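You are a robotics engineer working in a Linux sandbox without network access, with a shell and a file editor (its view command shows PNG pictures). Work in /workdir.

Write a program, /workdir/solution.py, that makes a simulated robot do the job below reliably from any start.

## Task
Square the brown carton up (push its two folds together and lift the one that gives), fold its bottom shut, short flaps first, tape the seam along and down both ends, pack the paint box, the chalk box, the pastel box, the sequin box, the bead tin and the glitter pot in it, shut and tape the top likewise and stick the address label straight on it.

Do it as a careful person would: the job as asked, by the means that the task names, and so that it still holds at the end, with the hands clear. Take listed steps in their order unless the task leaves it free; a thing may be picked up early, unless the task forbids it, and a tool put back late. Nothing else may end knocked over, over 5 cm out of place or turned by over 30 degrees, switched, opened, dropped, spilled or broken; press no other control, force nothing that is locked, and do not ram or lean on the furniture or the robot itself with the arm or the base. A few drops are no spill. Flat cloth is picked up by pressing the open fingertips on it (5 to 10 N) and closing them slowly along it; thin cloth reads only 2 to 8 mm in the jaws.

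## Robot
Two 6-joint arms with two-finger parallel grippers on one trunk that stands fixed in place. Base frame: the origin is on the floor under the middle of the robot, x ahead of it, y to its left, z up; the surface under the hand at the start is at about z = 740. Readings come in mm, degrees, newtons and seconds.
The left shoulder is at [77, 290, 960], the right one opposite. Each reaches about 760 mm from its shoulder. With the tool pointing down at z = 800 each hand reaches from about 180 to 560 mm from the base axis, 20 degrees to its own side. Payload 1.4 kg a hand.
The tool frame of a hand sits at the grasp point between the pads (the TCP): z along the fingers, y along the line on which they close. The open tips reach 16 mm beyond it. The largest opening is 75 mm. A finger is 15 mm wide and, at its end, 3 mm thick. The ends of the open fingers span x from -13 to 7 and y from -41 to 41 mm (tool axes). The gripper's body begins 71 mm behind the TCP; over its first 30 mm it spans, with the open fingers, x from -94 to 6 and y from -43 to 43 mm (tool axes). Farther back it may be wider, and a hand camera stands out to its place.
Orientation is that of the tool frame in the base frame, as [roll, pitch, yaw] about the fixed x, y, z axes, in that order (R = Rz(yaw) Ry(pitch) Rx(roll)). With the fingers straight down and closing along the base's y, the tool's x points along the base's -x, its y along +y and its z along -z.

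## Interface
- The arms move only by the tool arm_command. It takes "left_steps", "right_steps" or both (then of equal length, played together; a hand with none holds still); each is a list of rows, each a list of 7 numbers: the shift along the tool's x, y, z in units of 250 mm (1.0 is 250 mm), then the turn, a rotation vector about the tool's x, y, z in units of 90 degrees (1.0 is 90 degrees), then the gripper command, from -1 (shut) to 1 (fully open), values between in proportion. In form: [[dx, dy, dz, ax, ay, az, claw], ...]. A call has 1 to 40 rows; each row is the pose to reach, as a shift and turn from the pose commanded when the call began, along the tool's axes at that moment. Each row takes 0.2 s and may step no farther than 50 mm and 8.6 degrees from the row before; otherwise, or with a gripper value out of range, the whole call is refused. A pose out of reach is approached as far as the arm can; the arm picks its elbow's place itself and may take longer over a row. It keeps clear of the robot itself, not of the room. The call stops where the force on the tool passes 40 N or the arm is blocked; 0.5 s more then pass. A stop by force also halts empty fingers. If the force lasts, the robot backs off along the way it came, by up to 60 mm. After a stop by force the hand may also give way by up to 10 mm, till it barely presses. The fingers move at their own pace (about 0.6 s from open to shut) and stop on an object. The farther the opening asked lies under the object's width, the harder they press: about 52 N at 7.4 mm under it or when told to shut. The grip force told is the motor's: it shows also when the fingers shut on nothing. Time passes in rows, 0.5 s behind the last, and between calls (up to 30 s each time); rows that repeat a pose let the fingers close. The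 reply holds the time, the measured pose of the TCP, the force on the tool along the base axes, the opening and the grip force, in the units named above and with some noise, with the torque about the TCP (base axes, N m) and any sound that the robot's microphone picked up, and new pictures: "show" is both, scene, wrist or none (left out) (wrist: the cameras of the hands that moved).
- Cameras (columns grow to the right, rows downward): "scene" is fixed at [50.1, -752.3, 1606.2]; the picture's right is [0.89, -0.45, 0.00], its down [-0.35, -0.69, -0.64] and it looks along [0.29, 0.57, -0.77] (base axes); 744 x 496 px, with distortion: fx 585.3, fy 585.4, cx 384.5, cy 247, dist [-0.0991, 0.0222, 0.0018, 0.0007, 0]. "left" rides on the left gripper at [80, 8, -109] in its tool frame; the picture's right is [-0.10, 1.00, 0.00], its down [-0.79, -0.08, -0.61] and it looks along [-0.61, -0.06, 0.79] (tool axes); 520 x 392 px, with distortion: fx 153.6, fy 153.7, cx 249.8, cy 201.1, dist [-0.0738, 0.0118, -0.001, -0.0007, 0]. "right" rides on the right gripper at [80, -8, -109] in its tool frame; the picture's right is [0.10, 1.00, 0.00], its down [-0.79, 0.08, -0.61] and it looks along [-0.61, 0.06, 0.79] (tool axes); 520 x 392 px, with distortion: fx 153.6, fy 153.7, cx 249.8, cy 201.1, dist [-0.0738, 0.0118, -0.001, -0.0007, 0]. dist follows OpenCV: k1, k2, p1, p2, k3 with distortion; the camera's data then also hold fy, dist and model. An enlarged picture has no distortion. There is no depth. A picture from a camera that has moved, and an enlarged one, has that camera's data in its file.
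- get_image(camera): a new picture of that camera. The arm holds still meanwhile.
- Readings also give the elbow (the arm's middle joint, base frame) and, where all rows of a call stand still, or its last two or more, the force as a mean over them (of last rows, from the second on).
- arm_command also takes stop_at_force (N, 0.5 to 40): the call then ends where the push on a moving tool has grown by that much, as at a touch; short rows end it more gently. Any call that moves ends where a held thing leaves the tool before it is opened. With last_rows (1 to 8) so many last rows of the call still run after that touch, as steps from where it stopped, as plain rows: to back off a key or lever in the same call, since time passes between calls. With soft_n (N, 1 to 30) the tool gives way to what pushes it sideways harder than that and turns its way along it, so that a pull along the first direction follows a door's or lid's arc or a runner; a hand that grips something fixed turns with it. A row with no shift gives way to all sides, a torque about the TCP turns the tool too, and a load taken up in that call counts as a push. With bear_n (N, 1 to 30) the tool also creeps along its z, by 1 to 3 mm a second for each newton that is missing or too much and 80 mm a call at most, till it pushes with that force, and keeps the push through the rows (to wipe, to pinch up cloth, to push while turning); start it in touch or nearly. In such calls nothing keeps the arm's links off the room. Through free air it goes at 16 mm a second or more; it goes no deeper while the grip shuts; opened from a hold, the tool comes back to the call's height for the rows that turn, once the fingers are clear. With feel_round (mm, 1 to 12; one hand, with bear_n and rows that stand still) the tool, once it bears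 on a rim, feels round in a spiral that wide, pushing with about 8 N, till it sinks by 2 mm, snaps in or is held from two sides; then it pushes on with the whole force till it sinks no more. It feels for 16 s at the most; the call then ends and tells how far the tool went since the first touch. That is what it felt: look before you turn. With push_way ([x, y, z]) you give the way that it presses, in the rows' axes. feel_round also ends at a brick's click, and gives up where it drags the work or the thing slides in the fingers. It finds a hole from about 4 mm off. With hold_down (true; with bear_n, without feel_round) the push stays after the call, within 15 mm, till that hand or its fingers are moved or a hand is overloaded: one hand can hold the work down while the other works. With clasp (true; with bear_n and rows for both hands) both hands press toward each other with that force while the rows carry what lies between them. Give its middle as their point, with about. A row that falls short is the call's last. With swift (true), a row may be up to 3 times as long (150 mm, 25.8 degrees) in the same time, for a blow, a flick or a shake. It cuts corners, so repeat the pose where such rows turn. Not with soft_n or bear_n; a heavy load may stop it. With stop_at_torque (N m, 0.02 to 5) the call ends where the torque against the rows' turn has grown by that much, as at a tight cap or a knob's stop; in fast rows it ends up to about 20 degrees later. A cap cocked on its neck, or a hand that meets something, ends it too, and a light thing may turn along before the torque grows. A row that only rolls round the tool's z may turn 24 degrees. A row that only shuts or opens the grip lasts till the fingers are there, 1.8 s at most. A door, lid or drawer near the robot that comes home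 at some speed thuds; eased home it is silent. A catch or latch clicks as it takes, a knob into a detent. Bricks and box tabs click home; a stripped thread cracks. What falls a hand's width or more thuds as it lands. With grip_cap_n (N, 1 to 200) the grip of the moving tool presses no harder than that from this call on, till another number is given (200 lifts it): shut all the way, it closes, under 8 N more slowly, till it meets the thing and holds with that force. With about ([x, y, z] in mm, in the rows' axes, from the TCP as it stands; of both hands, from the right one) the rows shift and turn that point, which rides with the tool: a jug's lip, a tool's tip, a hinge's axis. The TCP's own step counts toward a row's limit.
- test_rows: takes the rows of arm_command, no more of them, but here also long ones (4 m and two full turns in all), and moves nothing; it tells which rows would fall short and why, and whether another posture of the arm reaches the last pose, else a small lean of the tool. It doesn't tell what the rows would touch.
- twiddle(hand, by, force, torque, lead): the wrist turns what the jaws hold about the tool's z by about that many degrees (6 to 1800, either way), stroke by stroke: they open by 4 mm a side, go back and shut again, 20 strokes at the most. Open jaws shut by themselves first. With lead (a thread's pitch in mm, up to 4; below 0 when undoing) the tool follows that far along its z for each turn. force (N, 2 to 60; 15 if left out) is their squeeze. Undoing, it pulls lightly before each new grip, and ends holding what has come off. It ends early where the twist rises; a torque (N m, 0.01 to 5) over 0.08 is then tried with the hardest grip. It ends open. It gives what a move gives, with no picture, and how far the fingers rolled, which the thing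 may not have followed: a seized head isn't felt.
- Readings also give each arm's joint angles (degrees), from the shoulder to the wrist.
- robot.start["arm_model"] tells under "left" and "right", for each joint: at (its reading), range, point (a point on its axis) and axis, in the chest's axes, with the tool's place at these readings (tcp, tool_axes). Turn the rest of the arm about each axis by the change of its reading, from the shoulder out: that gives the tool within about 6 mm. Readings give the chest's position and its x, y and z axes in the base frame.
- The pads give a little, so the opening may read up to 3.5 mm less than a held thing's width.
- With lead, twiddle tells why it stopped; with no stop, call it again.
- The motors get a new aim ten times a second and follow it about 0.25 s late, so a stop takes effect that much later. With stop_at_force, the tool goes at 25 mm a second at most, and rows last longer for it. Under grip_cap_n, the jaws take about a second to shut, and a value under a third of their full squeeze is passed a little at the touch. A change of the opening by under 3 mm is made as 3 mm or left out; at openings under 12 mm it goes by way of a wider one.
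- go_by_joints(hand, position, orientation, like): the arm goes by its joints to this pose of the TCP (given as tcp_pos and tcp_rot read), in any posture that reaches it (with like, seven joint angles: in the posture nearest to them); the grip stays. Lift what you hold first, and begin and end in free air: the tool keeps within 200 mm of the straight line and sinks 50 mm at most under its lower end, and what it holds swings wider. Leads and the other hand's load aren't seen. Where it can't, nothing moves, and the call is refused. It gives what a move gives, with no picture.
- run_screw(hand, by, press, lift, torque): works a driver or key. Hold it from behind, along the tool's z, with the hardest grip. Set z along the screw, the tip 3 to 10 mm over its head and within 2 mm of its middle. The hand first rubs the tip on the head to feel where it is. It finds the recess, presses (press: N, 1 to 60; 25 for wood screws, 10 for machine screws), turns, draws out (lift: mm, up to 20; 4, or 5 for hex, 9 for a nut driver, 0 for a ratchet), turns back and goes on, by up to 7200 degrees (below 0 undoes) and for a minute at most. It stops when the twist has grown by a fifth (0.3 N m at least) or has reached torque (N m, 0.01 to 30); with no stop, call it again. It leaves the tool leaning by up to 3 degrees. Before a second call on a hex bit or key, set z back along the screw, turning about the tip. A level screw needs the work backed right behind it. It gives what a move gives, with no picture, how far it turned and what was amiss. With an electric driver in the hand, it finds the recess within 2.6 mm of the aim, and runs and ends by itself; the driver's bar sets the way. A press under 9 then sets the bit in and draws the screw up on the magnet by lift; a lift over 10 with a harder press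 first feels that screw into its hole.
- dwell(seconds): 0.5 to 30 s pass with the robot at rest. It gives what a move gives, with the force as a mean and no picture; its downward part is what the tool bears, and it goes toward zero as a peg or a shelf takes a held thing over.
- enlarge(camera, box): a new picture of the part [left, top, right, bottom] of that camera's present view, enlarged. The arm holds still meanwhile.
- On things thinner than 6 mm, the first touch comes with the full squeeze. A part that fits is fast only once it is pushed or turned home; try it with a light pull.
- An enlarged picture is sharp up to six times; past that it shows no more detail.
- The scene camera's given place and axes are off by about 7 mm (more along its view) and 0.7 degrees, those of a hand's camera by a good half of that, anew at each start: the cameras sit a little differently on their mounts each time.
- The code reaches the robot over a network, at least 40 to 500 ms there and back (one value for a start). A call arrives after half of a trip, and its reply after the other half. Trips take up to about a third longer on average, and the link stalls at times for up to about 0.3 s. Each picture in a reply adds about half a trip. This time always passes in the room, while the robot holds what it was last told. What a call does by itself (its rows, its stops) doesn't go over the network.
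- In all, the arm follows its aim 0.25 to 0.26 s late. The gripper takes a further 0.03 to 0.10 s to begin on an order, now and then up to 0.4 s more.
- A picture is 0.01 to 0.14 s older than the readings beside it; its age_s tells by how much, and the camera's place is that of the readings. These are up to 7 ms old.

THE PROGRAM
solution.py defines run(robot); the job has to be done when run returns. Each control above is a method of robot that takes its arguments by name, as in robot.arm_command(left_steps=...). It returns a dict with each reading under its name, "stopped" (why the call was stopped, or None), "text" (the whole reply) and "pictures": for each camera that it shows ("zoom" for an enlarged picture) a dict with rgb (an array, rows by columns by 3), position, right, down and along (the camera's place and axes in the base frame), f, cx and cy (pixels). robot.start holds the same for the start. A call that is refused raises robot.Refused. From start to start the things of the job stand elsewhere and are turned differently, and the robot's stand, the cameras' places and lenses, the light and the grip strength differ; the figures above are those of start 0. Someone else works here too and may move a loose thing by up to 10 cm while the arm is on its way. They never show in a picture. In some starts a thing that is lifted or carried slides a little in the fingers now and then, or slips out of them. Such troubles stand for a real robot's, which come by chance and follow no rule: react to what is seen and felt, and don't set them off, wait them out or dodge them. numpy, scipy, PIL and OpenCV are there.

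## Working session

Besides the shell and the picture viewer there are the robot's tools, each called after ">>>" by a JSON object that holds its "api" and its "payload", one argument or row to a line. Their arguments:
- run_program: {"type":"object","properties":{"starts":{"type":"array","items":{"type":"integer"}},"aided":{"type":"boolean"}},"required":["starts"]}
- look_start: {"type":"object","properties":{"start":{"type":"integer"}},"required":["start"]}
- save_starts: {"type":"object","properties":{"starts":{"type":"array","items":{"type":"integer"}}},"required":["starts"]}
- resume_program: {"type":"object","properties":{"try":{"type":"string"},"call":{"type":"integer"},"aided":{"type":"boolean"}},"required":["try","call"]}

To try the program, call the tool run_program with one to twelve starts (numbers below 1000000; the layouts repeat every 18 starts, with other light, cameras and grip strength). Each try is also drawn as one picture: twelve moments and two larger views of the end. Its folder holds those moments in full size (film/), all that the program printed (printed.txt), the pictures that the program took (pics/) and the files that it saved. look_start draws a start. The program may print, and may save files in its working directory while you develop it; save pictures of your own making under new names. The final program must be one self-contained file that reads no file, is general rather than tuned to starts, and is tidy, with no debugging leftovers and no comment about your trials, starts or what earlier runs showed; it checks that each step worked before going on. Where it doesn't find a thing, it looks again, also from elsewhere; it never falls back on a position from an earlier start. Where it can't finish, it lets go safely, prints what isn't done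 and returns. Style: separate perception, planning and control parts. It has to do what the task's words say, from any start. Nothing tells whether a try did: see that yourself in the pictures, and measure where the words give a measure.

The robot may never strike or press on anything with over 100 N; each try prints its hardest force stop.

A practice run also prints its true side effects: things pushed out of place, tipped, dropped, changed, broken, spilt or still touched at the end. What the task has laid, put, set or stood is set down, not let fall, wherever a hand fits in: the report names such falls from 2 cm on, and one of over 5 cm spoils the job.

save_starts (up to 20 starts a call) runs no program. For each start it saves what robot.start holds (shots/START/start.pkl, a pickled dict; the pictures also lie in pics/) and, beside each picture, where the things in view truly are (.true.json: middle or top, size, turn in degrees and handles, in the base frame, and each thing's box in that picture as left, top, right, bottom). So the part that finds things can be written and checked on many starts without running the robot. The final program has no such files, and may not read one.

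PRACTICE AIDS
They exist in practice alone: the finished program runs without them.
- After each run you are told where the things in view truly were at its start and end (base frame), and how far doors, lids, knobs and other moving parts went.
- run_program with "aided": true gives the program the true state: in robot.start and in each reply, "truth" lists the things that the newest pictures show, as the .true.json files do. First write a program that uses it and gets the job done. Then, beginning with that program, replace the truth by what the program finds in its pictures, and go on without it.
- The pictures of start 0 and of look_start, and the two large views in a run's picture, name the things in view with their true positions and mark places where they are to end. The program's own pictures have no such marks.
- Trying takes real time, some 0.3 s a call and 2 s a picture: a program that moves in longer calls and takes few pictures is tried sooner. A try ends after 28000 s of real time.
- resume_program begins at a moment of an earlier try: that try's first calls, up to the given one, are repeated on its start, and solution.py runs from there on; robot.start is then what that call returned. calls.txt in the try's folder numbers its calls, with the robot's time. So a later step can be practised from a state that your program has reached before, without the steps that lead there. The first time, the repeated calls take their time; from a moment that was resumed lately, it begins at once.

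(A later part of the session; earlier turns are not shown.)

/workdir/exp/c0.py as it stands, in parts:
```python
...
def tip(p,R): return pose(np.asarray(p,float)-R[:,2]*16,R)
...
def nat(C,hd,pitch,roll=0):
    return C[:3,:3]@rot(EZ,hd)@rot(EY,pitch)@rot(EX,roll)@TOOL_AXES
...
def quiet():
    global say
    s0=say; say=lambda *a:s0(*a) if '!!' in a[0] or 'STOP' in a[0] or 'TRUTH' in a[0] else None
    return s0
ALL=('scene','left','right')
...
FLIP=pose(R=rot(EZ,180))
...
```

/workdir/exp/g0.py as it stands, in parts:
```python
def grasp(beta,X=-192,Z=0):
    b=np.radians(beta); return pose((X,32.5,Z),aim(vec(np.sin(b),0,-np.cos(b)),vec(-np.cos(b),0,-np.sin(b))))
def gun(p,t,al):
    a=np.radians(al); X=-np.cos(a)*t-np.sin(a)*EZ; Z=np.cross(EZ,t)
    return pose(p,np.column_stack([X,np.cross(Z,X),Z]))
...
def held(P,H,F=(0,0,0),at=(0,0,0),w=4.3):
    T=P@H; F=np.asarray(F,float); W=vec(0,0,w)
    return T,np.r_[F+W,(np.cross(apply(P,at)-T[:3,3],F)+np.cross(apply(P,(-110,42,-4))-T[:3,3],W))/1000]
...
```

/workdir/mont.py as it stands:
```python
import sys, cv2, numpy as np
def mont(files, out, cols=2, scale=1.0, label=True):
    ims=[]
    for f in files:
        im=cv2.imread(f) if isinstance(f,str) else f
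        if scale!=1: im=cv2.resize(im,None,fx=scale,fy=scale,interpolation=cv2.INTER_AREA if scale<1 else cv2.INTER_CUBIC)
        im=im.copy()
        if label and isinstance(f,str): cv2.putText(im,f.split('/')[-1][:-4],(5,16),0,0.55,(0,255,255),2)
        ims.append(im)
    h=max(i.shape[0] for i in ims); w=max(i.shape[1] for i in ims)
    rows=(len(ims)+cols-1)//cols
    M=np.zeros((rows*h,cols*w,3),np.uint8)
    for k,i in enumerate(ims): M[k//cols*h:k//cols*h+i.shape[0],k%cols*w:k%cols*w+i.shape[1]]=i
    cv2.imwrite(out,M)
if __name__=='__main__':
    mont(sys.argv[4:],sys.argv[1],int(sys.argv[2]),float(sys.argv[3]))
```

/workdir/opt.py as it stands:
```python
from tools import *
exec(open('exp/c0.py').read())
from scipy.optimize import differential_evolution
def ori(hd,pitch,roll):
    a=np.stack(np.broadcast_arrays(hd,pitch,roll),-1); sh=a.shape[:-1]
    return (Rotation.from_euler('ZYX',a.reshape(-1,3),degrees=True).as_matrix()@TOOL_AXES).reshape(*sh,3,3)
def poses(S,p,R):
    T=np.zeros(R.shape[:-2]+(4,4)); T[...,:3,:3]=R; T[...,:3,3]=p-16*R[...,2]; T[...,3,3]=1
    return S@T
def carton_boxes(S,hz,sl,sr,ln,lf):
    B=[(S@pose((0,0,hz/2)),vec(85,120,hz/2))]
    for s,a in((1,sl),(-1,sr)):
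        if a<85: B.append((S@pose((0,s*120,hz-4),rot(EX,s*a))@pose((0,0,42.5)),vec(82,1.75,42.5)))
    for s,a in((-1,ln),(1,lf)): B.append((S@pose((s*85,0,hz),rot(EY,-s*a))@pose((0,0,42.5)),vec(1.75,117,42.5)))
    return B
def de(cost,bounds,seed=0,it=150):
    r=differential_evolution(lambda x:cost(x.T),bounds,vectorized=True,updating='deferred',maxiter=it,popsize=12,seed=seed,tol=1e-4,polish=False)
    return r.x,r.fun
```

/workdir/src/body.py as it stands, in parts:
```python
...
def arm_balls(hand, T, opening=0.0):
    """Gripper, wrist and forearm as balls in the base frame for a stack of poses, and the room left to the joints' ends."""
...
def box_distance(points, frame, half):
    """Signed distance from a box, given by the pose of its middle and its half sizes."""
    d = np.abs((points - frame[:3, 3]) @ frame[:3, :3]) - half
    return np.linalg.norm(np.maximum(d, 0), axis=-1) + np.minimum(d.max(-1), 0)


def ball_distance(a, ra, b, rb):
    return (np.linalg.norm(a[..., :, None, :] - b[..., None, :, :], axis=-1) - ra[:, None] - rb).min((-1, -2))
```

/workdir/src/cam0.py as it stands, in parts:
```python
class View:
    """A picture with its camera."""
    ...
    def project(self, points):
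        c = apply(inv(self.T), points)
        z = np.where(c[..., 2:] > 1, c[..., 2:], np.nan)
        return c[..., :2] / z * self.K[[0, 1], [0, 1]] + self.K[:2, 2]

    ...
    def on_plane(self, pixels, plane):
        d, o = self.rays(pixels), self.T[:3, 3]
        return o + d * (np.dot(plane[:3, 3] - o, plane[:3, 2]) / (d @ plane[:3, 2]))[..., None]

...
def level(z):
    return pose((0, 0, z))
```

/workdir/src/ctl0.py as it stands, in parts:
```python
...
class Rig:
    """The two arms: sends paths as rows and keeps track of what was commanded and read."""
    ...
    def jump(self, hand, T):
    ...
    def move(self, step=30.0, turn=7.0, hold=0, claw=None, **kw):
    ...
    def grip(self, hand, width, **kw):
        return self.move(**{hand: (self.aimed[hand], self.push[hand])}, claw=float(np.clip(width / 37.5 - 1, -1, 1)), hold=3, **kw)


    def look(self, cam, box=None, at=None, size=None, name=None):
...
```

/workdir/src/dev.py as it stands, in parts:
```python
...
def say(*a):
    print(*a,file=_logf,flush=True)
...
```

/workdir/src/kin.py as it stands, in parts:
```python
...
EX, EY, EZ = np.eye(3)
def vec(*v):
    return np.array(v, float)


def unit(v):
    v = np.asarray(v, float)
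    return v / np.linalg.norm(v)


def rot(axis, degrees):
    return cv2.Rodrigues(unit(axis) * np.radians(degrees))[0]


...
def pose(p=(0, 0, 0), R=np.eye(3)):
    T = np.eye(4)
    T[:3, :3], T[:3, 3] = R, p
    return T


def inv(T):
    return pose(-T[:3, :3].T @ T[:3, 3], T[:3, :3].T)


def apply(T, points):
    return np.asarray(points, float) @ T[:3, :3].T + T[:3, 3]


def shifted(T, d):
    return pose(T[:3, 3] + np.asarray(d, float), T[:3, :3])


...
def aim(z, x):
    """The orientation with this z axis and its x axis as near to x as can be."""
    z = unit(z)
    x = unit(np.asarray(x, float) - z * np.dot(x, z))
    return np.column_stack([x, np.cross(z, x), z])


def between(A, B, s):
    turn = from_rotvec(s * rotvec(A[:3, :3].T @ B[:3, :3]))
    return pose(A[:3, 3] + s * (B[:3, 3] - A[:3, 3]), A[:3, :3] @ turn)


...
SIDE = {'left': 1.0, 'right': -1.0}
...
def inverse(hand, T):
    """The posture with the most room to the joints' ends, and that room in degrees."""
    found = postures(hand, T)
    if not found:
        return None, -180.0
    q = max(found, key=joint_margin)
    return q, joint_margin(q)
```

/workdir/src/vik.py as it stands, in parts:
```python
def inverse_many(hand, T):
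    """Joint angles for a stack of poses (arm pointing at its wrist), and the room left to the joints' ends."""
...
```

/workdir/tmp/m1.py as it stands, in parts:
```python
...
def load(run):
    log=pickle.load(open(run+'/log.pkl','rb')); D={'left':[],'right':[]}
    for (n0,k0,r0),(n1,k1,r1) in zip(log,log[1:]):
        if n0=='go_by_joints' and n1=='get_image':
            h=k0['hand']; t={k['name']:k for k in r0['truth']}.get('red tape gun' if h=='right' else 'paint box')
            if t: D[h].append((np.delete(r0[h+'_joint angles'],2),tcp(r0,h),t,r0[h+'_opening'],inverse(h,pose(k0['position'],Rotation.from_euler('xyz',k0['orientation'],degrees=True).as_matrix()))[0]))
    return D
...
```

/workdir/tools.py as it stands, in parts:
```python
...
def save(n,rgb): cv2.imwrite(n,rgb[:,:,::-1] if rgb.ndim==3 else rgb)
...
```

View /workdir/tmp/a.png

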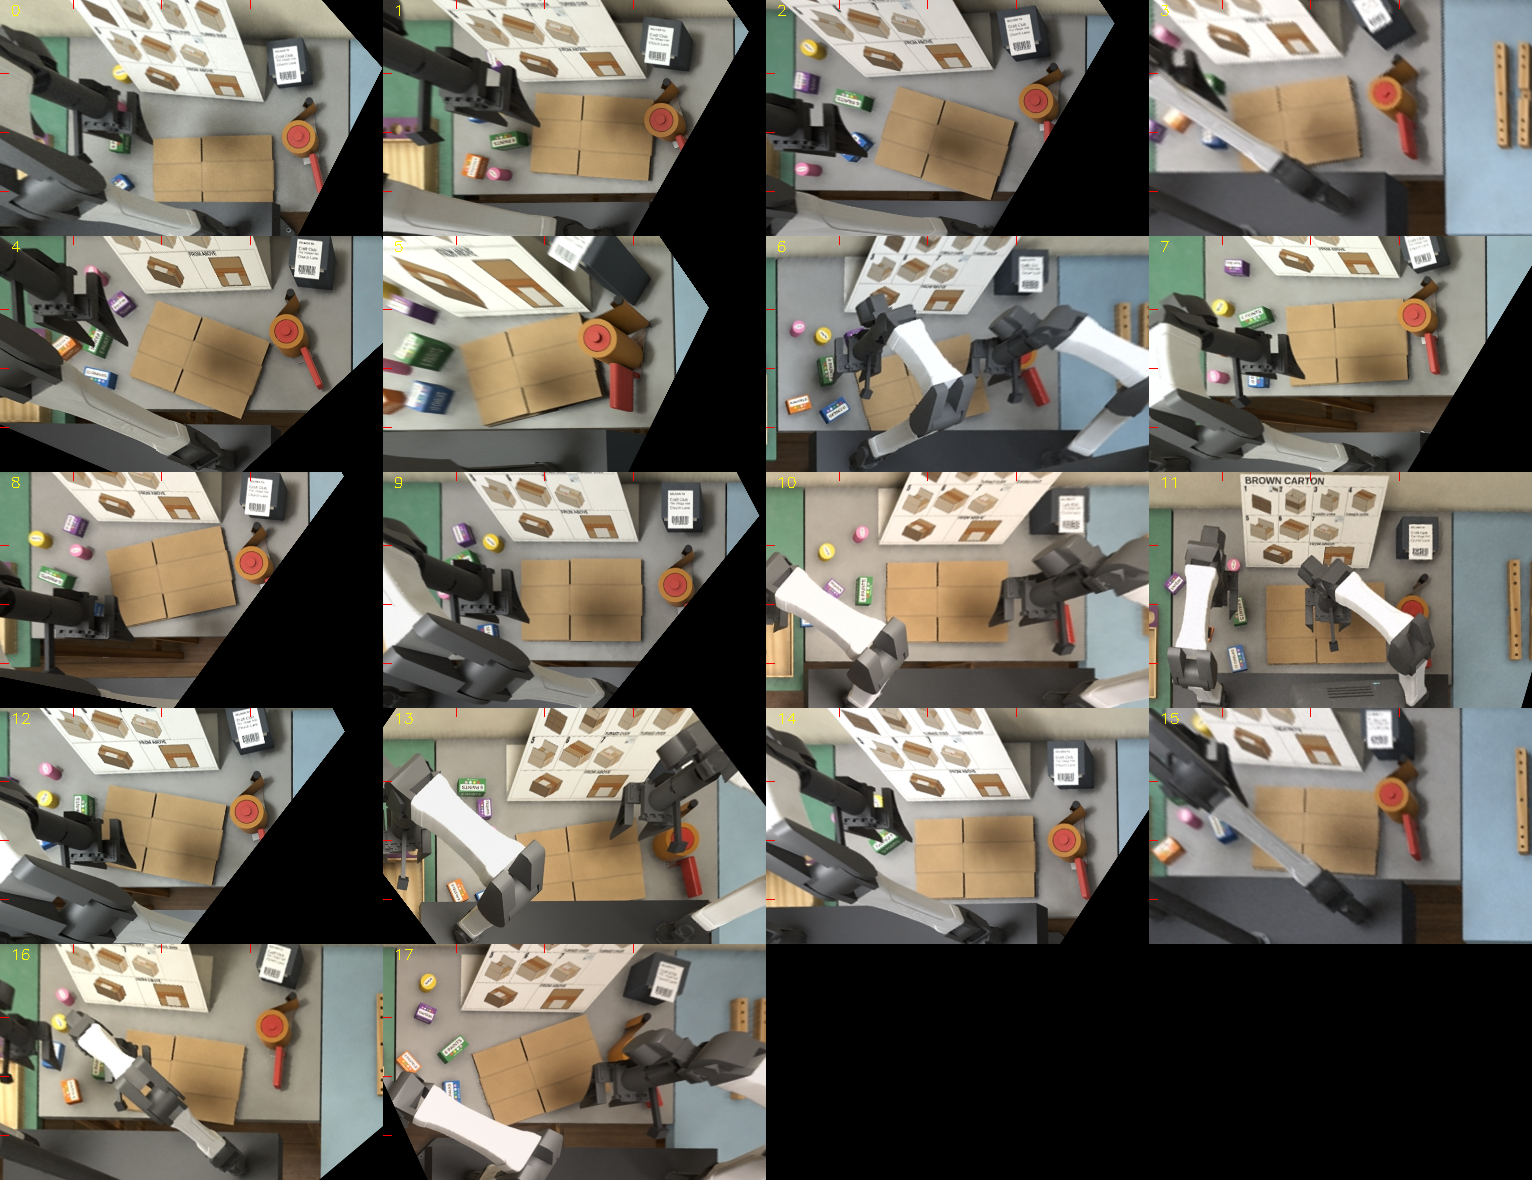

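```bash
cd /workdir && cat > tmp/k12.py <<'E'
from opt import *
exec(open('exp/g0.py').read())
GB=np.array([(0,0,-14,16),(0,0,14,16),(-106.5,58.5,0,58),(-50,20,-10,25),(-175,32.5,0,20),(-215,32.5,0,20),(-255,32.5,0,20),(-285,32.5,0,20)])
def fold(F,h,half,hz,ths,fw):
    s=SIDE[h]; out=[]
    for th in ths:
        t=np.radians(th); d=vec(0,-s*np.sin(t),np.cos(t)); p=np.radians(np.interp(th,[0,90,150],[20,48,72]))
        out.append(F@tip(vec(0,s*half,hz)+d*62,aim(unit(vec(fw,-s*np.cos(p),-np.sin(p))),vec(-0.4,s*np.sin(p),-np.cos(p)))))
    return np.array(out)
def full(h,T,op):
    b,r,m=arm_balls(h,T,op); sh=vec(77,290*SIDE[h],960); e=b[...,-1,:]
    return np.concatenate([b,np.stack([sh+(e-sh)*s for s in (0,.25,.5,.75)],-2)],-2),np.r_[r,[48]*4],m
def gunb(S,w,H):
    P=np.array([gun(apply(S,(0,y,z)),S[:3,1],a) for y,z,a in w]); rb,rr,m=full('right',P@H,22)
    return np.concatenate([rb,np.array([apply(p,GB[:,:3]) for p in P])],1),np.r_[rr,GB[:,3]],m.min()
def study(x,y,hd,beta=20):
    S=pose((x,y,740),rot(EZ,hd-90)); F=S@pose(R=rot(EZ,-90)); H=grasp(beta,-195,-2)@FLIP; o=[]
    for h in SIDE:
        o.append(max(min(inverse_many(h,fold(F,h,87,hz,(0,45,95),fw))[1].min() for hz in (187,101)) for fw in np.arange(0,0.7,0.1)))
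    r=[]
    for top in (189.5,102.5):
        b1,r1,m1=gunb(S,[(-160,top-50,88),(-134,top+12,88),(-70,top+12,88)],H)
        b2,r2,m2=gunb(S,[(-70,top+12,88),(0,top+12,80),(60,top+12,65),(110,top+12,48),(134,top+12,45),(134,top-50,45),(170,top-50,45)],H)
        a=np.array([(-90,p,0) for p in (40,50,60,70,80)]); T=poses(S,vec(0,15,top),ori(*a.T)); b,rr,m=full('left',T,32)
        d=ball_distance(b[:,None],rr,b1[None],r1).min(1); k=np.argmax(np.minimum(m*2,d)); s1=(m[k],d[k])
        a=np.array([(h_,p,ro) for h_ in range(-180,-60,15) for p in (35,50,65) for ro in range(-120,121,30)]); T=poses(S,vec(55,20,top),ori(*a.T)); b,rr,m=full('left',T,0)
        d=ball_distance(b[:,None,4:],rr[4:],b2[None],r2).min(1); c=(b[:,4:,2]-rr[4:]-740-top).min(1); k=np.argmax(np.minimum(np.minimum(m*2,d),c*5+15))
        r+=['| R %2.0f'%min(m1,m2),'seam %2.0f/%3.0f'%s1,'side %2.0f/%3.0f'%(m[k],d[k]),'%-16s'%a[k]]
    print((x,y),hd,'fold',np.round(o),*r)
for p in ((300,-110),(300,0),(375,-60),(450,-110),(450,0)):
    for hd in (135,145,155): study(*p,hd)
E
./py tmp/k12.py
```

```text
(300, -110) 135 fold [22. -1.] | R 17 seam 51/ 69 side -6/ 41 [-180   35 -120] | R 17 seam 50/ 69 side 38/ 42 [-150   35  -60]
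(300, -110) 145 fold [30.  3.] | R 19 seam 49/ 69 side 21/ 41 [-180   35 -120] | R 19 seam 53/ 69 side 43/ 42 [-150   35  -60]
(300, -110) 155 fold [37. 15.] | R 20 seam 46/ 69 side 34/ 41 [-180   35 -120] | R 20 seam 51/ 69 side 47/ 42 [-150   35  -60]
(300, 0) 135 fold [15. 16.] | R 20 seam 39/ 69 side -7/ 14 [-180   35 -120] | R 20 seam 38/ 58 side  6/  1 [-180   35  -90]
(300, 0) 145 fold [18.  5.] | R 24 seam 41/ 69 side  9/ 41 [-180   35 -120] | R 24 seam 39/ 58 side 36/ 42 [-150   35  -60]
(300, 0) 155 fold [24.  6.] | R 28 seam 44/ 69 side 25/ 41 [-180   35 -120] | R 28 seam 33/ 69 side 37/ 42 [-150   35  -60]
(375, -60) 135 fold [16.  4.] | R 27 seam 51/ 69 side -11/ 23 [-180   35 -120] | R 27 seam 49/ 69 side 40/ 22 [-135   35  -60]
(375, -60) 145 fold [21. 10.] | R 32 seam 50/ 69 side -11/ 41 [-180   35 -120] | R 32 seam 50/ 69 side 37/ 42 [-150   35  -60]
(375, -60) 155 fold [30. 20.] | R 29 seam 49/ 69 side 19/ 41 [-180   35 -120] | R 23 seam 54/ 69 side 43/ 42 [-150   35  -60]
(450, -110) 135 fold [ 7. 18.] | R 31 seam 39/ 69 side -27/ 37 [-180   35 -120] | R 38 seam 44/ 69 side 29/ 22 [-135   35  -60]
(450, -110) 145 fold [23. 28.] | R 23 seam 39/ 69 side -18/ 41 [-180   35 -120] | R 25 seam 43/ 69 side 28/ 42 [-150   35  -60]
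(450, -110) 155 fold [32. 29.] | R  8 seam 37/ 69 side -9/ 41 [-180   35 -120] | R 12 seam 42/ 69 side 37/ 42 [-150   35  -60]
(450, 0) 135 fold [-7. 23.] | R 30 seam 49/ 69 side -21/-20 [-180   35 -120] | R 36 seam 53/ 69 side 44/ -4 [-120   35  -30]
(450, 0) 145 fold [16. 28.] | R 23 seam 50/ 69 side -14/ 23 [-180   35 -120] | R 35 seam 52/ 69 side 39/ 19 [-135   35  -60]
(450, 0) 155 fold [21. 37.] | R 10 seam 49/ 69 side -7/ 41 [-180   35 -120] | R 27 seam 54/ 69 side 37/ 42 [-150   35  -60]
```

```bash
cd /workdir && sed -i 's/c=(b\[:,4:,2\]-rr\[4:\]-740-top)/c=(b[:,4:-4,2]-rr[4:-4]-740-top)/; s/for hd in (135,145,155)/for hd in (145,152,160)/; s/for p in (35,50,65) for ro/for p in (45,55,65) for ro/' tmp/k12.py && ./py tmp/k12.py
```

```text
(300, -110) 145 fold [30.  3.] | R 19 seam 49/ 69 side 36/ 38 [-165   45  -90] | R 19 seam 53/ 69 side 41/ 38 [-165   45  -90]
(300, -110) 152 fold [38. 11.] | R 20 seam 47/ 69 side 41/ 38 [-165   45  -90] | R 20 seam 52/ 69 side 46/ 38 [-165   45  -90]
(300, -110) 160 fold [37. 19.] | R 20 seam 44/ 69 side 46/ 38 [-165   45  -90] | R 16 seam 49/ 69 side 51/ 38 [-165   45  -90]
(300, 0) 145 fold [18.  5.] | R 24 seam 41/ 69 side 30/ 38 [-165   45  -90] | R 24 seam 39/ 58 side 43/ 38 [-165   45  -90]
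(300, 0) 152 fold [22.  4.] | R 27 seam 43/ 69 side 39/ 38 [-165   45  -90] | R 27 seam 31/ 69 side 44/ 38 [-165   45  -90]
(300, 0) 160 fold [25. 10.] | R 31 seam 47/ 69 side 45/ 38 [-165   45  -90] | R 31 seam 35/ 69 side 45/ 38 [-165   45  -90]
(375, -60) 145 fold [21. 10.] | R 32 seam 50/ 69 side 22/ 38 [-165   45  -90] | R 32 seam 50/ 69 side 31/ 38 [-165   45  -90]
(375, -60) 152 fold [27. 17.] | R 31 seam 49/ 69 side 32/ 38 [-165   45  -90] | R 27 seam 53/ 69 side 37/ 38 [-165   45  -90]
(375, -60) 160 fold [35. 27.] | R 25 seam 48/ 69 side 39/ 38 [-165   45  -90] | R 16 seam 52/ 69 side 43/ 38 [-165   45  -90]
(450, -110) 145 fold [23. 28.] | R 23 seam 39/ 69 side 14/ 30 [-150   45  -60] | R 25 seam 43/ 69 side 22/ 30 [-150   45  -60]
(450, -110) 152 fold [29. 30.] | R 14 seam 37/ 69 side 23/ 30 [-150   45  -60] | R 16 seam 42/ 69 side 16/ 38 [-165   45  -90]
(450, -110) 160 fold [37. 30.] | R -7 seam 35/ 69 side 20/ 38 [-165   45  -90] | R  7 seam 40/ 69 side 27/ 38 [-165   45  -90]
(450, 0) 145 fold [16. 28.] | R 23 seam 50/ 69 side 23/ 11 [-150   45  -90] | R 35 seam 52/ 69 side 39/ 12 [-135   45  -60]
(450, 0) 152 fold [19. 34.] | R 15 seam 49/ 69 side 30/ 30 [-150   45  -60] | R 30 seam 53/ 69 side 24/ 38 [-165   45  -90]
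(450, 0) 160 fold [25. 37.] | R -7 seam 48/ 69 side 27/ 38 [-165   45  -90] | R 22 seam 53/ 69 side 32/ 38 [-165   45  -90]
```

```bash
cd /workdir && ./py - <<'E'
from tools import *
ims=[]
for s in (3,11,6,15):
    v=View(pickle.load(open('shots/%d/start.pkl'%s,'rb'))['pictures']['scene']); im=v.rgb.copy()
    for z,c in ((895,(255,0,0)),(800,(0,255,0))):
        P=np.array([(110,-380,z),(110,380,z),(-110,380,z),(-110,-380,z),(110,-380,z)],float)
        pts=np.concatenate([np.linspace(a,b,40) for a,b in zip(P,P[1:])])
        for u in v.project(pts):
            if np.isfinite(u).all(): cv2.circle(im,tuple(u.astype(int)),1,c,-1)
    ims.append(im); print(s,v.T[:3,3])
save('tmp/a.png',np.vstack([np.hstack(ims[:2]),np.hstack(ims[2:])]))
E
```

```text
3 [ -983.9 -2033.7  2293. ]
11 [ -69.3  115.4 2186.2]
6 [-240.  1025.1 2248.2]
15 [ -741.8 -1357.3  2154. ]
```

View /workdir/tmp/a.png

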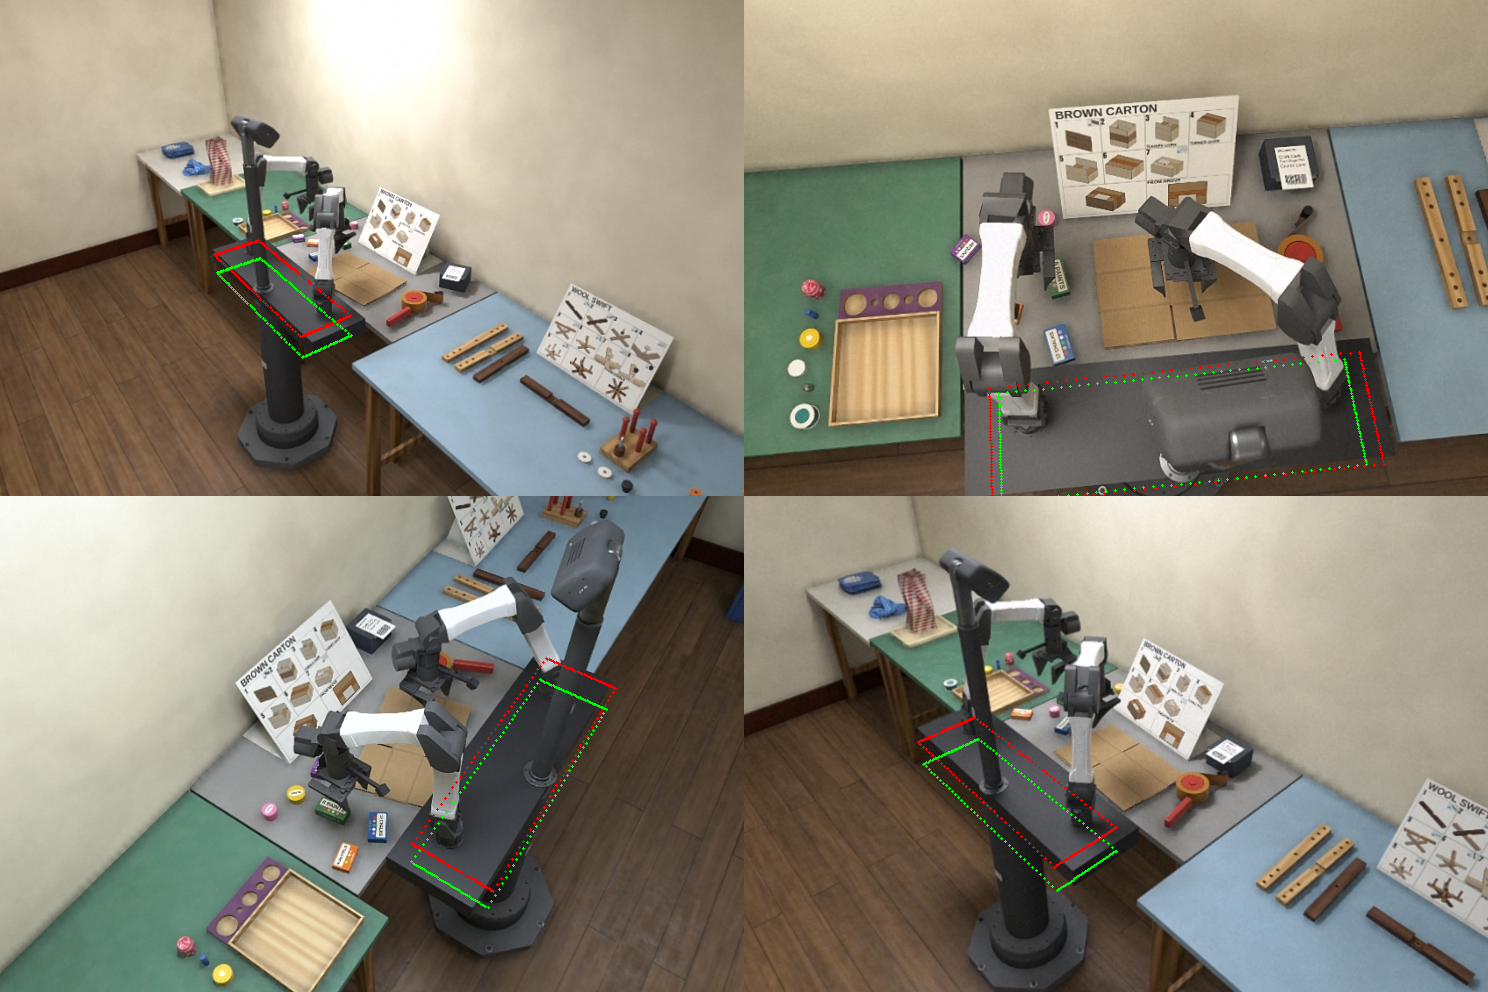

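```bash
cd /workdir && ./py - <<'E'
from tools import *
V={s:View(pickle.load(open('shots/%d/start.pkl'%s,'rb'))['pictures']['scene']) for s in (3,6,11,15)}
for n,s,u in (('rb',15,(319,370)),('rf',15,(393,330)),('lb',15,(174,234)),('lf',15,(233,212)),('mast',15,(249,294)),('rb',3,(312,340)),('rf',3,(364,318)),('mast',3,(263,288)),('lb',6,(478,404)),('lf',6,(388,366)),('mast',6,(540,276)),('lf',11,(222,378)),('rf',11,(624,339))):
    print(n,s,V[s].on_plane(u,level(893)).round())
E
```

```text
rb 15 [ -91. -391.  893.]
rf 15 [ 159. -413.  893.]
lb 15 [-75. 449. 893.]
lf 15 [151. 431. 893.]
mast 15 [-58.   1. 893.]
rb 3 [ -86. -418.  893.]
rf 3 [ 144. -421.  893.]
mast 3 [-64.   3. 893.]
lb 6 [-90. 417. 893.]
lf 6 [133. 452. 893.]
mast 6 [-55.  13. 893.]
lf 11 [135. 428. 893.]
rf 11 [ 135. -404.  893.]
```

```bash
cd /workdir; ./py - <<'E'
exec(open('tmp/k12.py').read().split('for p in ((300')[0])
PL=(pose((25,0,870)),vec(115,420,23))
for x in (320,340,370):
  for y in (-110,-50,10):
    o=[]
    for hd in (135,143,150,157):
        S=pose((x,y,740),rot(EZ,hd-90)); s=''
        for beta in (10,20):
            H=grasp(beta,-195,-2)@FLIP; top=102.5
            b,r,m=gunb(S,[(110,top+12,50),(134,top+12,48),(134,top-48,48),(150,top-48,48)],H)
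            d=box_distance(b,*PL)-r; d[:,-12:-8]=99
            mast=(np.hypot(b[...,0]+60,b[...,1])-28-r).min()
            s+=' %3.0f/%3.0f/%3.0f'%(m,d.min(),mast)
        o.append('%d:%s'%(hd,s))
    print(x,y,' | '.join(o))
E
```

```text
320 -110 135:  25/ -1/ -6  22/ -0/ -4 | 143:  20/-15/  7  25/-15/-13 | 150:  12/-25/  7  24/-25/ 11 | 157:   5/-32/ 13  16/-32/  2
320 -50 135:  27/ -1/ -3  24/ -0/ -6 | 143:  31/-15/-16  27/-15/-12 | 150:  24/-25/-10  31/-25/-28 | 157:  16/-32/  0  26/-32/ -5
320 10 135:  28/ -1/  1  25/ -0/  2 | 143:  33/-15/-15  29/-15/-13 | 150:  38/-25/-13  33/-25/-23 | 157:  28/-32/-19  37/-32/-31
340 -110 135:  29/ -1/ 14  25/ 17/ 15 | 143:  19/ -1/ 21  28/  3/  4 | 150:  11/ -8/ 27  22/ -8/ 26 | 157:   4/-17/ 28  14/-17/ 20
340 -50 135:  30/ -1/ 13  26/ 17/ 10 | 143:  32/ -1/  3  30/  3/  4 | 150:  23/ -8/  7  33/ -8/ -9 | 157:  15/-17/ 19  24/-17/ 12
340 10 135:  31/ -1/ 16  27/ 17/ 16 | 143:  36/ -1/  2  32/  3/  1 | 150:  36/ -8/  4  36/ -8/ -7 | 157:  27/-17/  0  37/-17/-11
370 -110 135:  28/ -1/ 44  30/ 17/ 43 | 143:  18/ -1/ 46  28/ 17/ 32 | 150:  10/ -1/ 57  20/ 17/ 47 | 157:   2/ -1/ 55  12/ 11/ 49
370 -50 135:  35/ -1/ 37  30/ 17/ 35 | 143:  31/ -1/ 33  35/ 17/ 28 | 150:  22/ -1/ 34  32/ 17/ 21 | 157:  14/ -1/ 48  23/ 11/ 35
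370 10 135:  35/ -1/ 37  30/ 17/ 37 | 143:  39/ -1/ 26  35/ 17/ 25 | 150:  35/ -1/ 32  40/ 17/ 18 | 157:  27/ -1/ 30  35/ 11/ 18
```

```bash
cd /workdir && cat > exp/e23.py <<'E'
def lab(rig,cams=ALL):
    t={}
    for cam in cams: t.update({k['name']:k for k in rig.robot.get_image(camera=cam)['truth']})
    k=t.get('address label'); say('   TRUTH',k and {a:b for a,b in k.items() if a not in('box','name')},[n for n in t if 'label' in n and n!='address label']); return k
def experiment(robot):
    rig=Rig(robot); S=rig.memo['S']; H=rig.memo['H']; s0=quiet()
    P=rig.aimed['right']@inv(H); G=pose((446,-473,769),rot(EZ,23))@pose((141.5,-50.5,0))
    P1=gun(apply(S,(0,100,260)),S[:3,1],88); P2=gun(apply(S,(0,-175,240)),S[:3,1],88); P0=shifted(G,(0,0,140))
    rig.move(right=[held(p,H,w=3.7) for p in (gun(apply(S,(0,168,230)),S[:3,1],88),P1,P2)],step=20)
    rig.move(right=[held(between(P2@H,P0@H,s)@inv(H),H,w=3.7) for s in np.arange(1,11)/10],step=20,turn=5)
    rig.move(right=[held(shifted(G,(0,0,10)),H,w=3.7),held(shifted(G,(0,0,-2)),H,w=0)],step=10,hold=2); rig.grip('right',50)
    rig.move(right=shifted(G@H,(0,0,150)))
    rig.move(left=shifted(rig.aimed['left'],(-30,120,150)))
    L=pose((681,-525,815),rot(EZ,-5)); T=lambda x,z=0,p=3:pose(apply(L,(x,0,z)),nat(L,0,p,90))
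    print([inverse('right',t)[1] for t in (T(-120,60),T(-53))],file=_logf)
    globals()['say']=s0
    rig.jump('right',T(-130,70,20)); rig.move(right=T(-130,70,20),hold=3,claw=-0.2); lab(rig,('right',)); rig.look('right',at=apply(L,(0,0,0)),size=260)
    rig.move(right=T(-100),step=10,hold=3); rig.look('right',at=apply(L,(0,0,0)),size=260)
    rig.move(right=T(-53),step=8,hold=3); rig.look('right',at=apply(L,(0,0,0)),size=260)
    rig.grip('right',0); lab(rig,('right',)); rig.look('right',at=apply(L,(0,0,0)),size=260)
    rig.move(right=T(-53,25),step=4,hold=3); lab(rig,('right',)); rig.look('right',at=apply(L,(0,0,20)),size=260)
    rig.move(right=T(-73,100),step=8,hold=3); lab(rig,('right',)); rig.look('right',at=apply(L,(-20,0,100)),size=260); rig.look('scene',at=apply(L,(-20,0,70)),size=400)
E
R=44: ./b exp/g0.py exp/c0.py exp/e23.py; cat dev.txt | head
```

```text
resume 044_start4 348
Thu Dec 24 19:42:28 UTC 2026cat: dev.txt: No such file or directory
```

>>> {"api": "resume_program", "payload": {
  "try": "044_start4",
  "call": 348,
  "aided": true
}}

```text
start 4: the program ran to its end; ended at 446 s after 24 calls; force stops 0; side effects: order label is still touched; picture: runs/045_start4/film.png
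truly, at the start (base frame, mm): brown carton middle [441.0, -61.0, 742.0], turned -110.0 degrees; paint box middle [465.0, 187.0, 754.0], turned 158.0 degrees; brown carton inside top [400.0, -45.0, 828.0], turned -110.0 degrees; chalk box middle [345.0, 187.0, 751.0], turned -102.0 degrees; pastel box middle [447.0, 299.0, 750.0], turned -51.0 degrees; sequin box middle [589.0, 113.0, 752.0], turned 129.0 degrees; bead tin middle [569.0, 216.0, 752.0], turned -116.0 degrees; glitter pot middle [677.0, 190.0, 756.0], turned 167.0 degrees; address label middle [681.0, -525.0, 815.0], turned -95.0 degrees; wooden gift tray middle [350.0, 480.0, 755.0], turned -90.0 degrees; round tape measure middle [394.0, 658.0, 752.0], turned 90.0 degrees; brown carton back bottom flap middle [294.0, -187.0, 752.0], turned to 0.0 degrees (shut 90.0, open 0.0); ribbon roll middle [220.0, 658.0, 753.0], turned 90.0 degrees; needle case middle [451.0, 658.0, 763.0], turned 90.0 degrees; brown carton right bottom flap middle [285.0, -221.0, 745.0], turned to -0.0 degrees (shut 90.0, open 0.0); brown carton back wall middle [382.0, -220.0, 752.0], turned to 178.0 degrees (shut 90.0, open 0.0)
truly, at the end (base frame, mm): brown carton middle [300.0, -188.0, 876.0], turned -93.0 degrees; paint box middle [477.0, 213.0, 754.0], turned 146.0 degrees; brown carton inside top [387.0, -192.0, 921.0], turned -93.0 degrees; chalk box middle [345.0, 187.0, 751.0], turned -102.0 degrees; pastel box middle [448.0, 300.0, 750.0], turned -50.0 degrees; sequin box middle [589.0, 113.0, 752.0], turned 129.0 degrees; bead tin middle [569.0, 216.0, 752.0], turned -116.0 degrees; glitter pot middle [677.0, 190.0, 756.0], turned 167.0 degrees; address label middle [659.0, -521.0, 894.0], turned -96.0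 degrees; label feeder middle [706.0, -527.0, 777.0], turned -95.0 degrees; red tape gun middle [448.0, -473.0, 769.0], turned 23.0 degrees; brown carton left wall middle [392.0, -73.0, 876.0], turned to 87.9 degrees (shut 90.0, open 0.0); brown carton left bottom flap middle [389.0, -116.0, 921.0], turned to 93.5 degrees (shut 90.0, open 0.0); brown carton front bottom flap middle [343.0, -190.0, 927.0], turned to 90.1 degrees (shut 90.0, open 0.0); brown carton right wall middle [381.0, -317.0, 876.0], turned to 87.9 degrees (shut 90.0, open 0.0); brown carton back bottom flap middle [430.0, -200.0, 927.0], turned to 90.2 degrees (shut 90.0, open 0.0)
truly, parts that move: brown carton back bottom flap turns from 90 (shut) to 0 (open) degrees: 0 at the start, 0 to 90.4 on the way, 90.2 at the end; brown carton right bottom flap turns from 90 (shut) to 0 (open) degrees: -0 at the start, -0 to 93.6 on the way, 93.2 at the end; brown carton back wall turns from 90 (shut) to 0 (open) degrees: 178 at the start, 92.1 to 178 on the way, 92.1 at the end; brown carton front bottom flap turns from 90 (shut) to 0 (open) degrees: 90.3 at the start, 90.1 to 90.3 on the way, 90.1 at the end; brown carton left bottom flap turns from 90 (shut) to 0 (open) degrees: 93.7 at the start, 93.5 to 93.7 on the way, 93.5 at the end; brown carton left wall turns from 90 (shut) to 0 (open) degrees: 87.9 at the start, 87.9 to 87.9 on the way, 87.9 at the end; brown carton right wall turns from 90 (shut) to 0 (open) degrees: 87.9 at the start, 87.9 to 87.9 on the way, 87.9 at the end; brown carton front top flap turns from 90 (shut) to 0 (open) degrees: -0.7 at the start, -0.8 to -0.3 on the way, -0.3 at the end
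```

```bash
cd /workdir && ./show 3 0.9
```

```text
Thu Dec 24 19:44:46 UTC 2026
[np.float64(12.614913421969987), np.float64(17.876038191876262)]
move 356 r [ 552. -515.  888.] err [ 0. -2.  3.] 0d F [-0.4  0.1  0.9] o 29.7 
   TRUTH {'centre': [681.0, -525.0, 815.0], 'size': [76.0, 114.0, 0.0], 'yaw': -95.0, 'tilt': 0, 'foot_top_z': [814.0, 816.0]} ['label feeder']
move 359 r [ 580. -516.  816.] err [-1. -0.  1.] 0d F [-1.1  0.4  2.4] o 29.7 
move 361 r [ 629. -520.  819.] err [0. 1. 4.] 1d F [-2.9  1.1  2.6] o 29.7 
move 363 r [ 628. -520.  819.] err [0. 0. 4.] 0d F [-1.5  0.8  1.2] o 0.3 
   TRUTH {'centre': [681.0, -525.0, 817.0], 'size': [76.0, 114.0, 0.0], 'yaw': -95.0, 'tilt': 0, 'foot_top_z': [815.0, 818.0]} ['label feeder']
move 366 r [ 628. -520.  837.] err [ 0.  0. -3.] 0d F [ 2.4 -1.6 -3.2] o 0.3 
   TRUTH {'centre': [679.0, -524.0, 825.0], 'size': [76.0, 114.0, 0.0], 'yaw': -96.0, 'tilt': 13, 'foot_top_z': [815.0, 836.0]} ['label feeder']
move 369 r [ 609. -519.  911.] err [ 1.  0. -4.] 0d F [ 2.7 -1.5 -2.1] o 0.3 
   TRUTH {'centre': [659.0, -521.0, 894.0], 'size': [76.0, 114.0, 0.0], 'yaw': -96.0, 'tilt': 21, 'foot_top_z': [878.0, 910.0]} ['label feeder']
```

View /workdir/tmp/a.png

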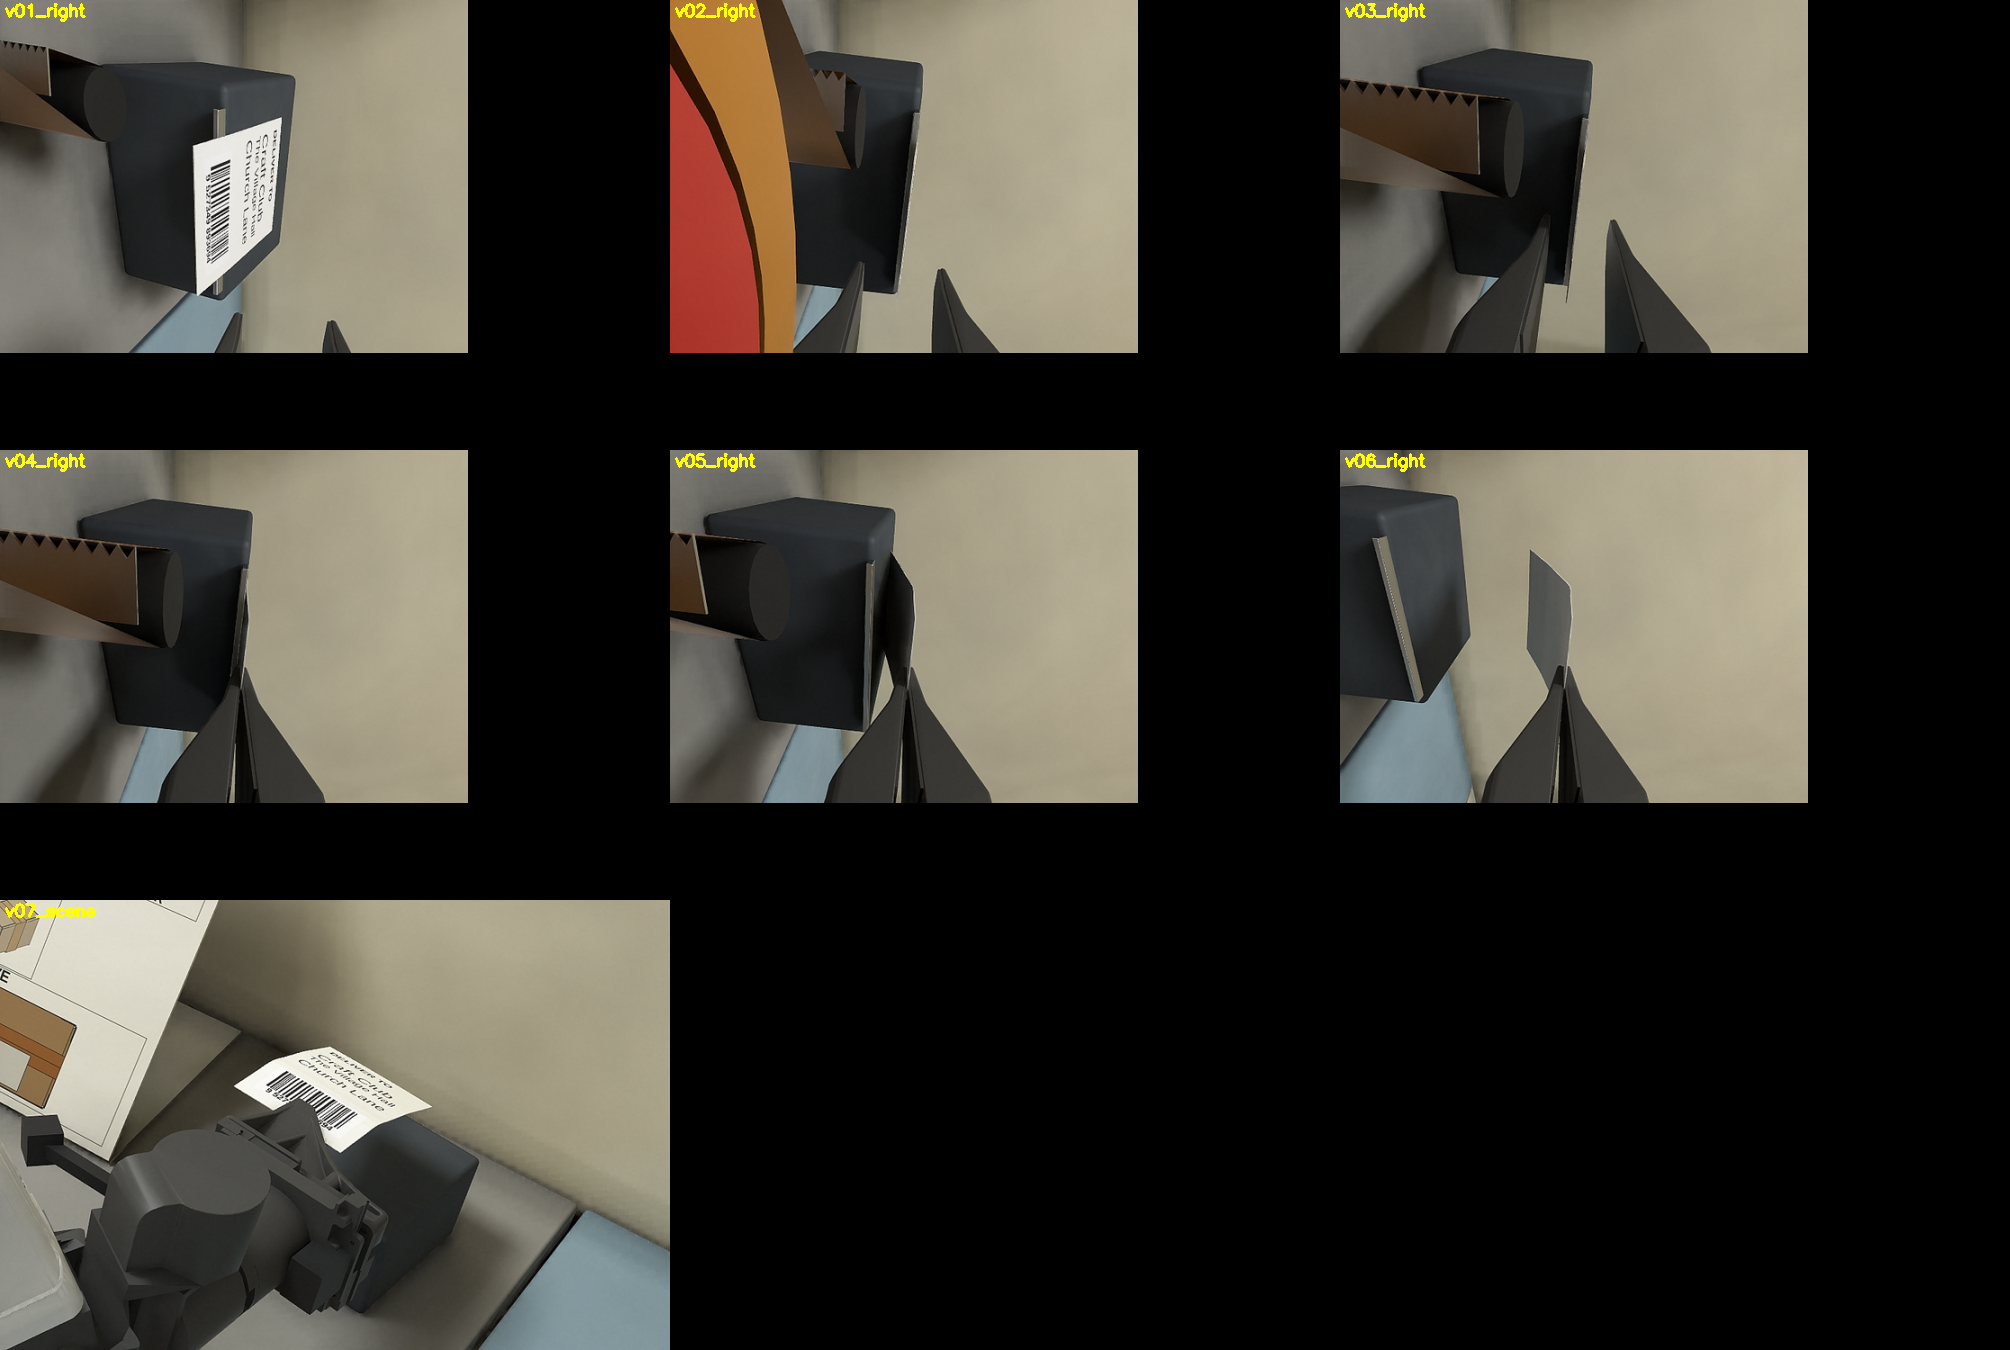

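```bash
cd /workdir; sed -n '1,4p' exp/e23.py > exp/l0.py; cat > exp/e24.py <<'E'
def experiment(robot):
    rig=Rig(robot); S=rig.memo['S']; s0=quiet(); top=189.5
    L=pose(apply(S,(0,20,top)),rot(EZ,40)); T=lambda x,z,p:pose(apply(L,(x,0,z)),nat(L,0,p,90))
    def see(): lab(rig,('right',)); rig.look('left',at=L[:3,3],size=220)
    Lf=lambda x,z,F=0:(tip(apply(L,(x,0,z)),nat(np.eye(4),-60,45,0)),-EZ*F)
    rig.move(right=[shifted(rig.aimed['right'],(-60,0,120)),T(-43,110,5)],step=20)
    rig.move(left=Lf(90,60),claw=-1)
    rig.move(right=T(-43,45,5),step=8,hold=2); see()
    globals()['say']=s0
    rig.move(right=T(-46,30,10),step=4,hold=2); see()
    rig.move(right=T(-51,15,24),step=4,turn=3,hold=2); see()
    rig.move(left=[Lf(35,25),Lf(35,0,8)],step=5,hold=2); see()
    rig.grip('right',12); see()
    rig.move(right=T(-95,15,24),step=4,hold=1); see()
    rig.move(right=T(-150,80,24))
    rig.move(left=Lf(35,30),step=8); see()
    rig.move(left=[Lf(0,20),Lf(0,0,8),Lf(0,0,8),Lf(0,20),Lf(-40,20),Lf(-40,0,8),Lf(-40,0,8),Lf(-40,40),Lf(90,60)],step=8); see()
    rig.look('scene',at=L[:3,3],size=300)
E
R=45: ./b exp/g0.py exp/c0.py exp/l0.py exp/e24.py
```

```text
resume 045_start4 372
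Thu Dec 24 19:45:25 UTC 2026
```

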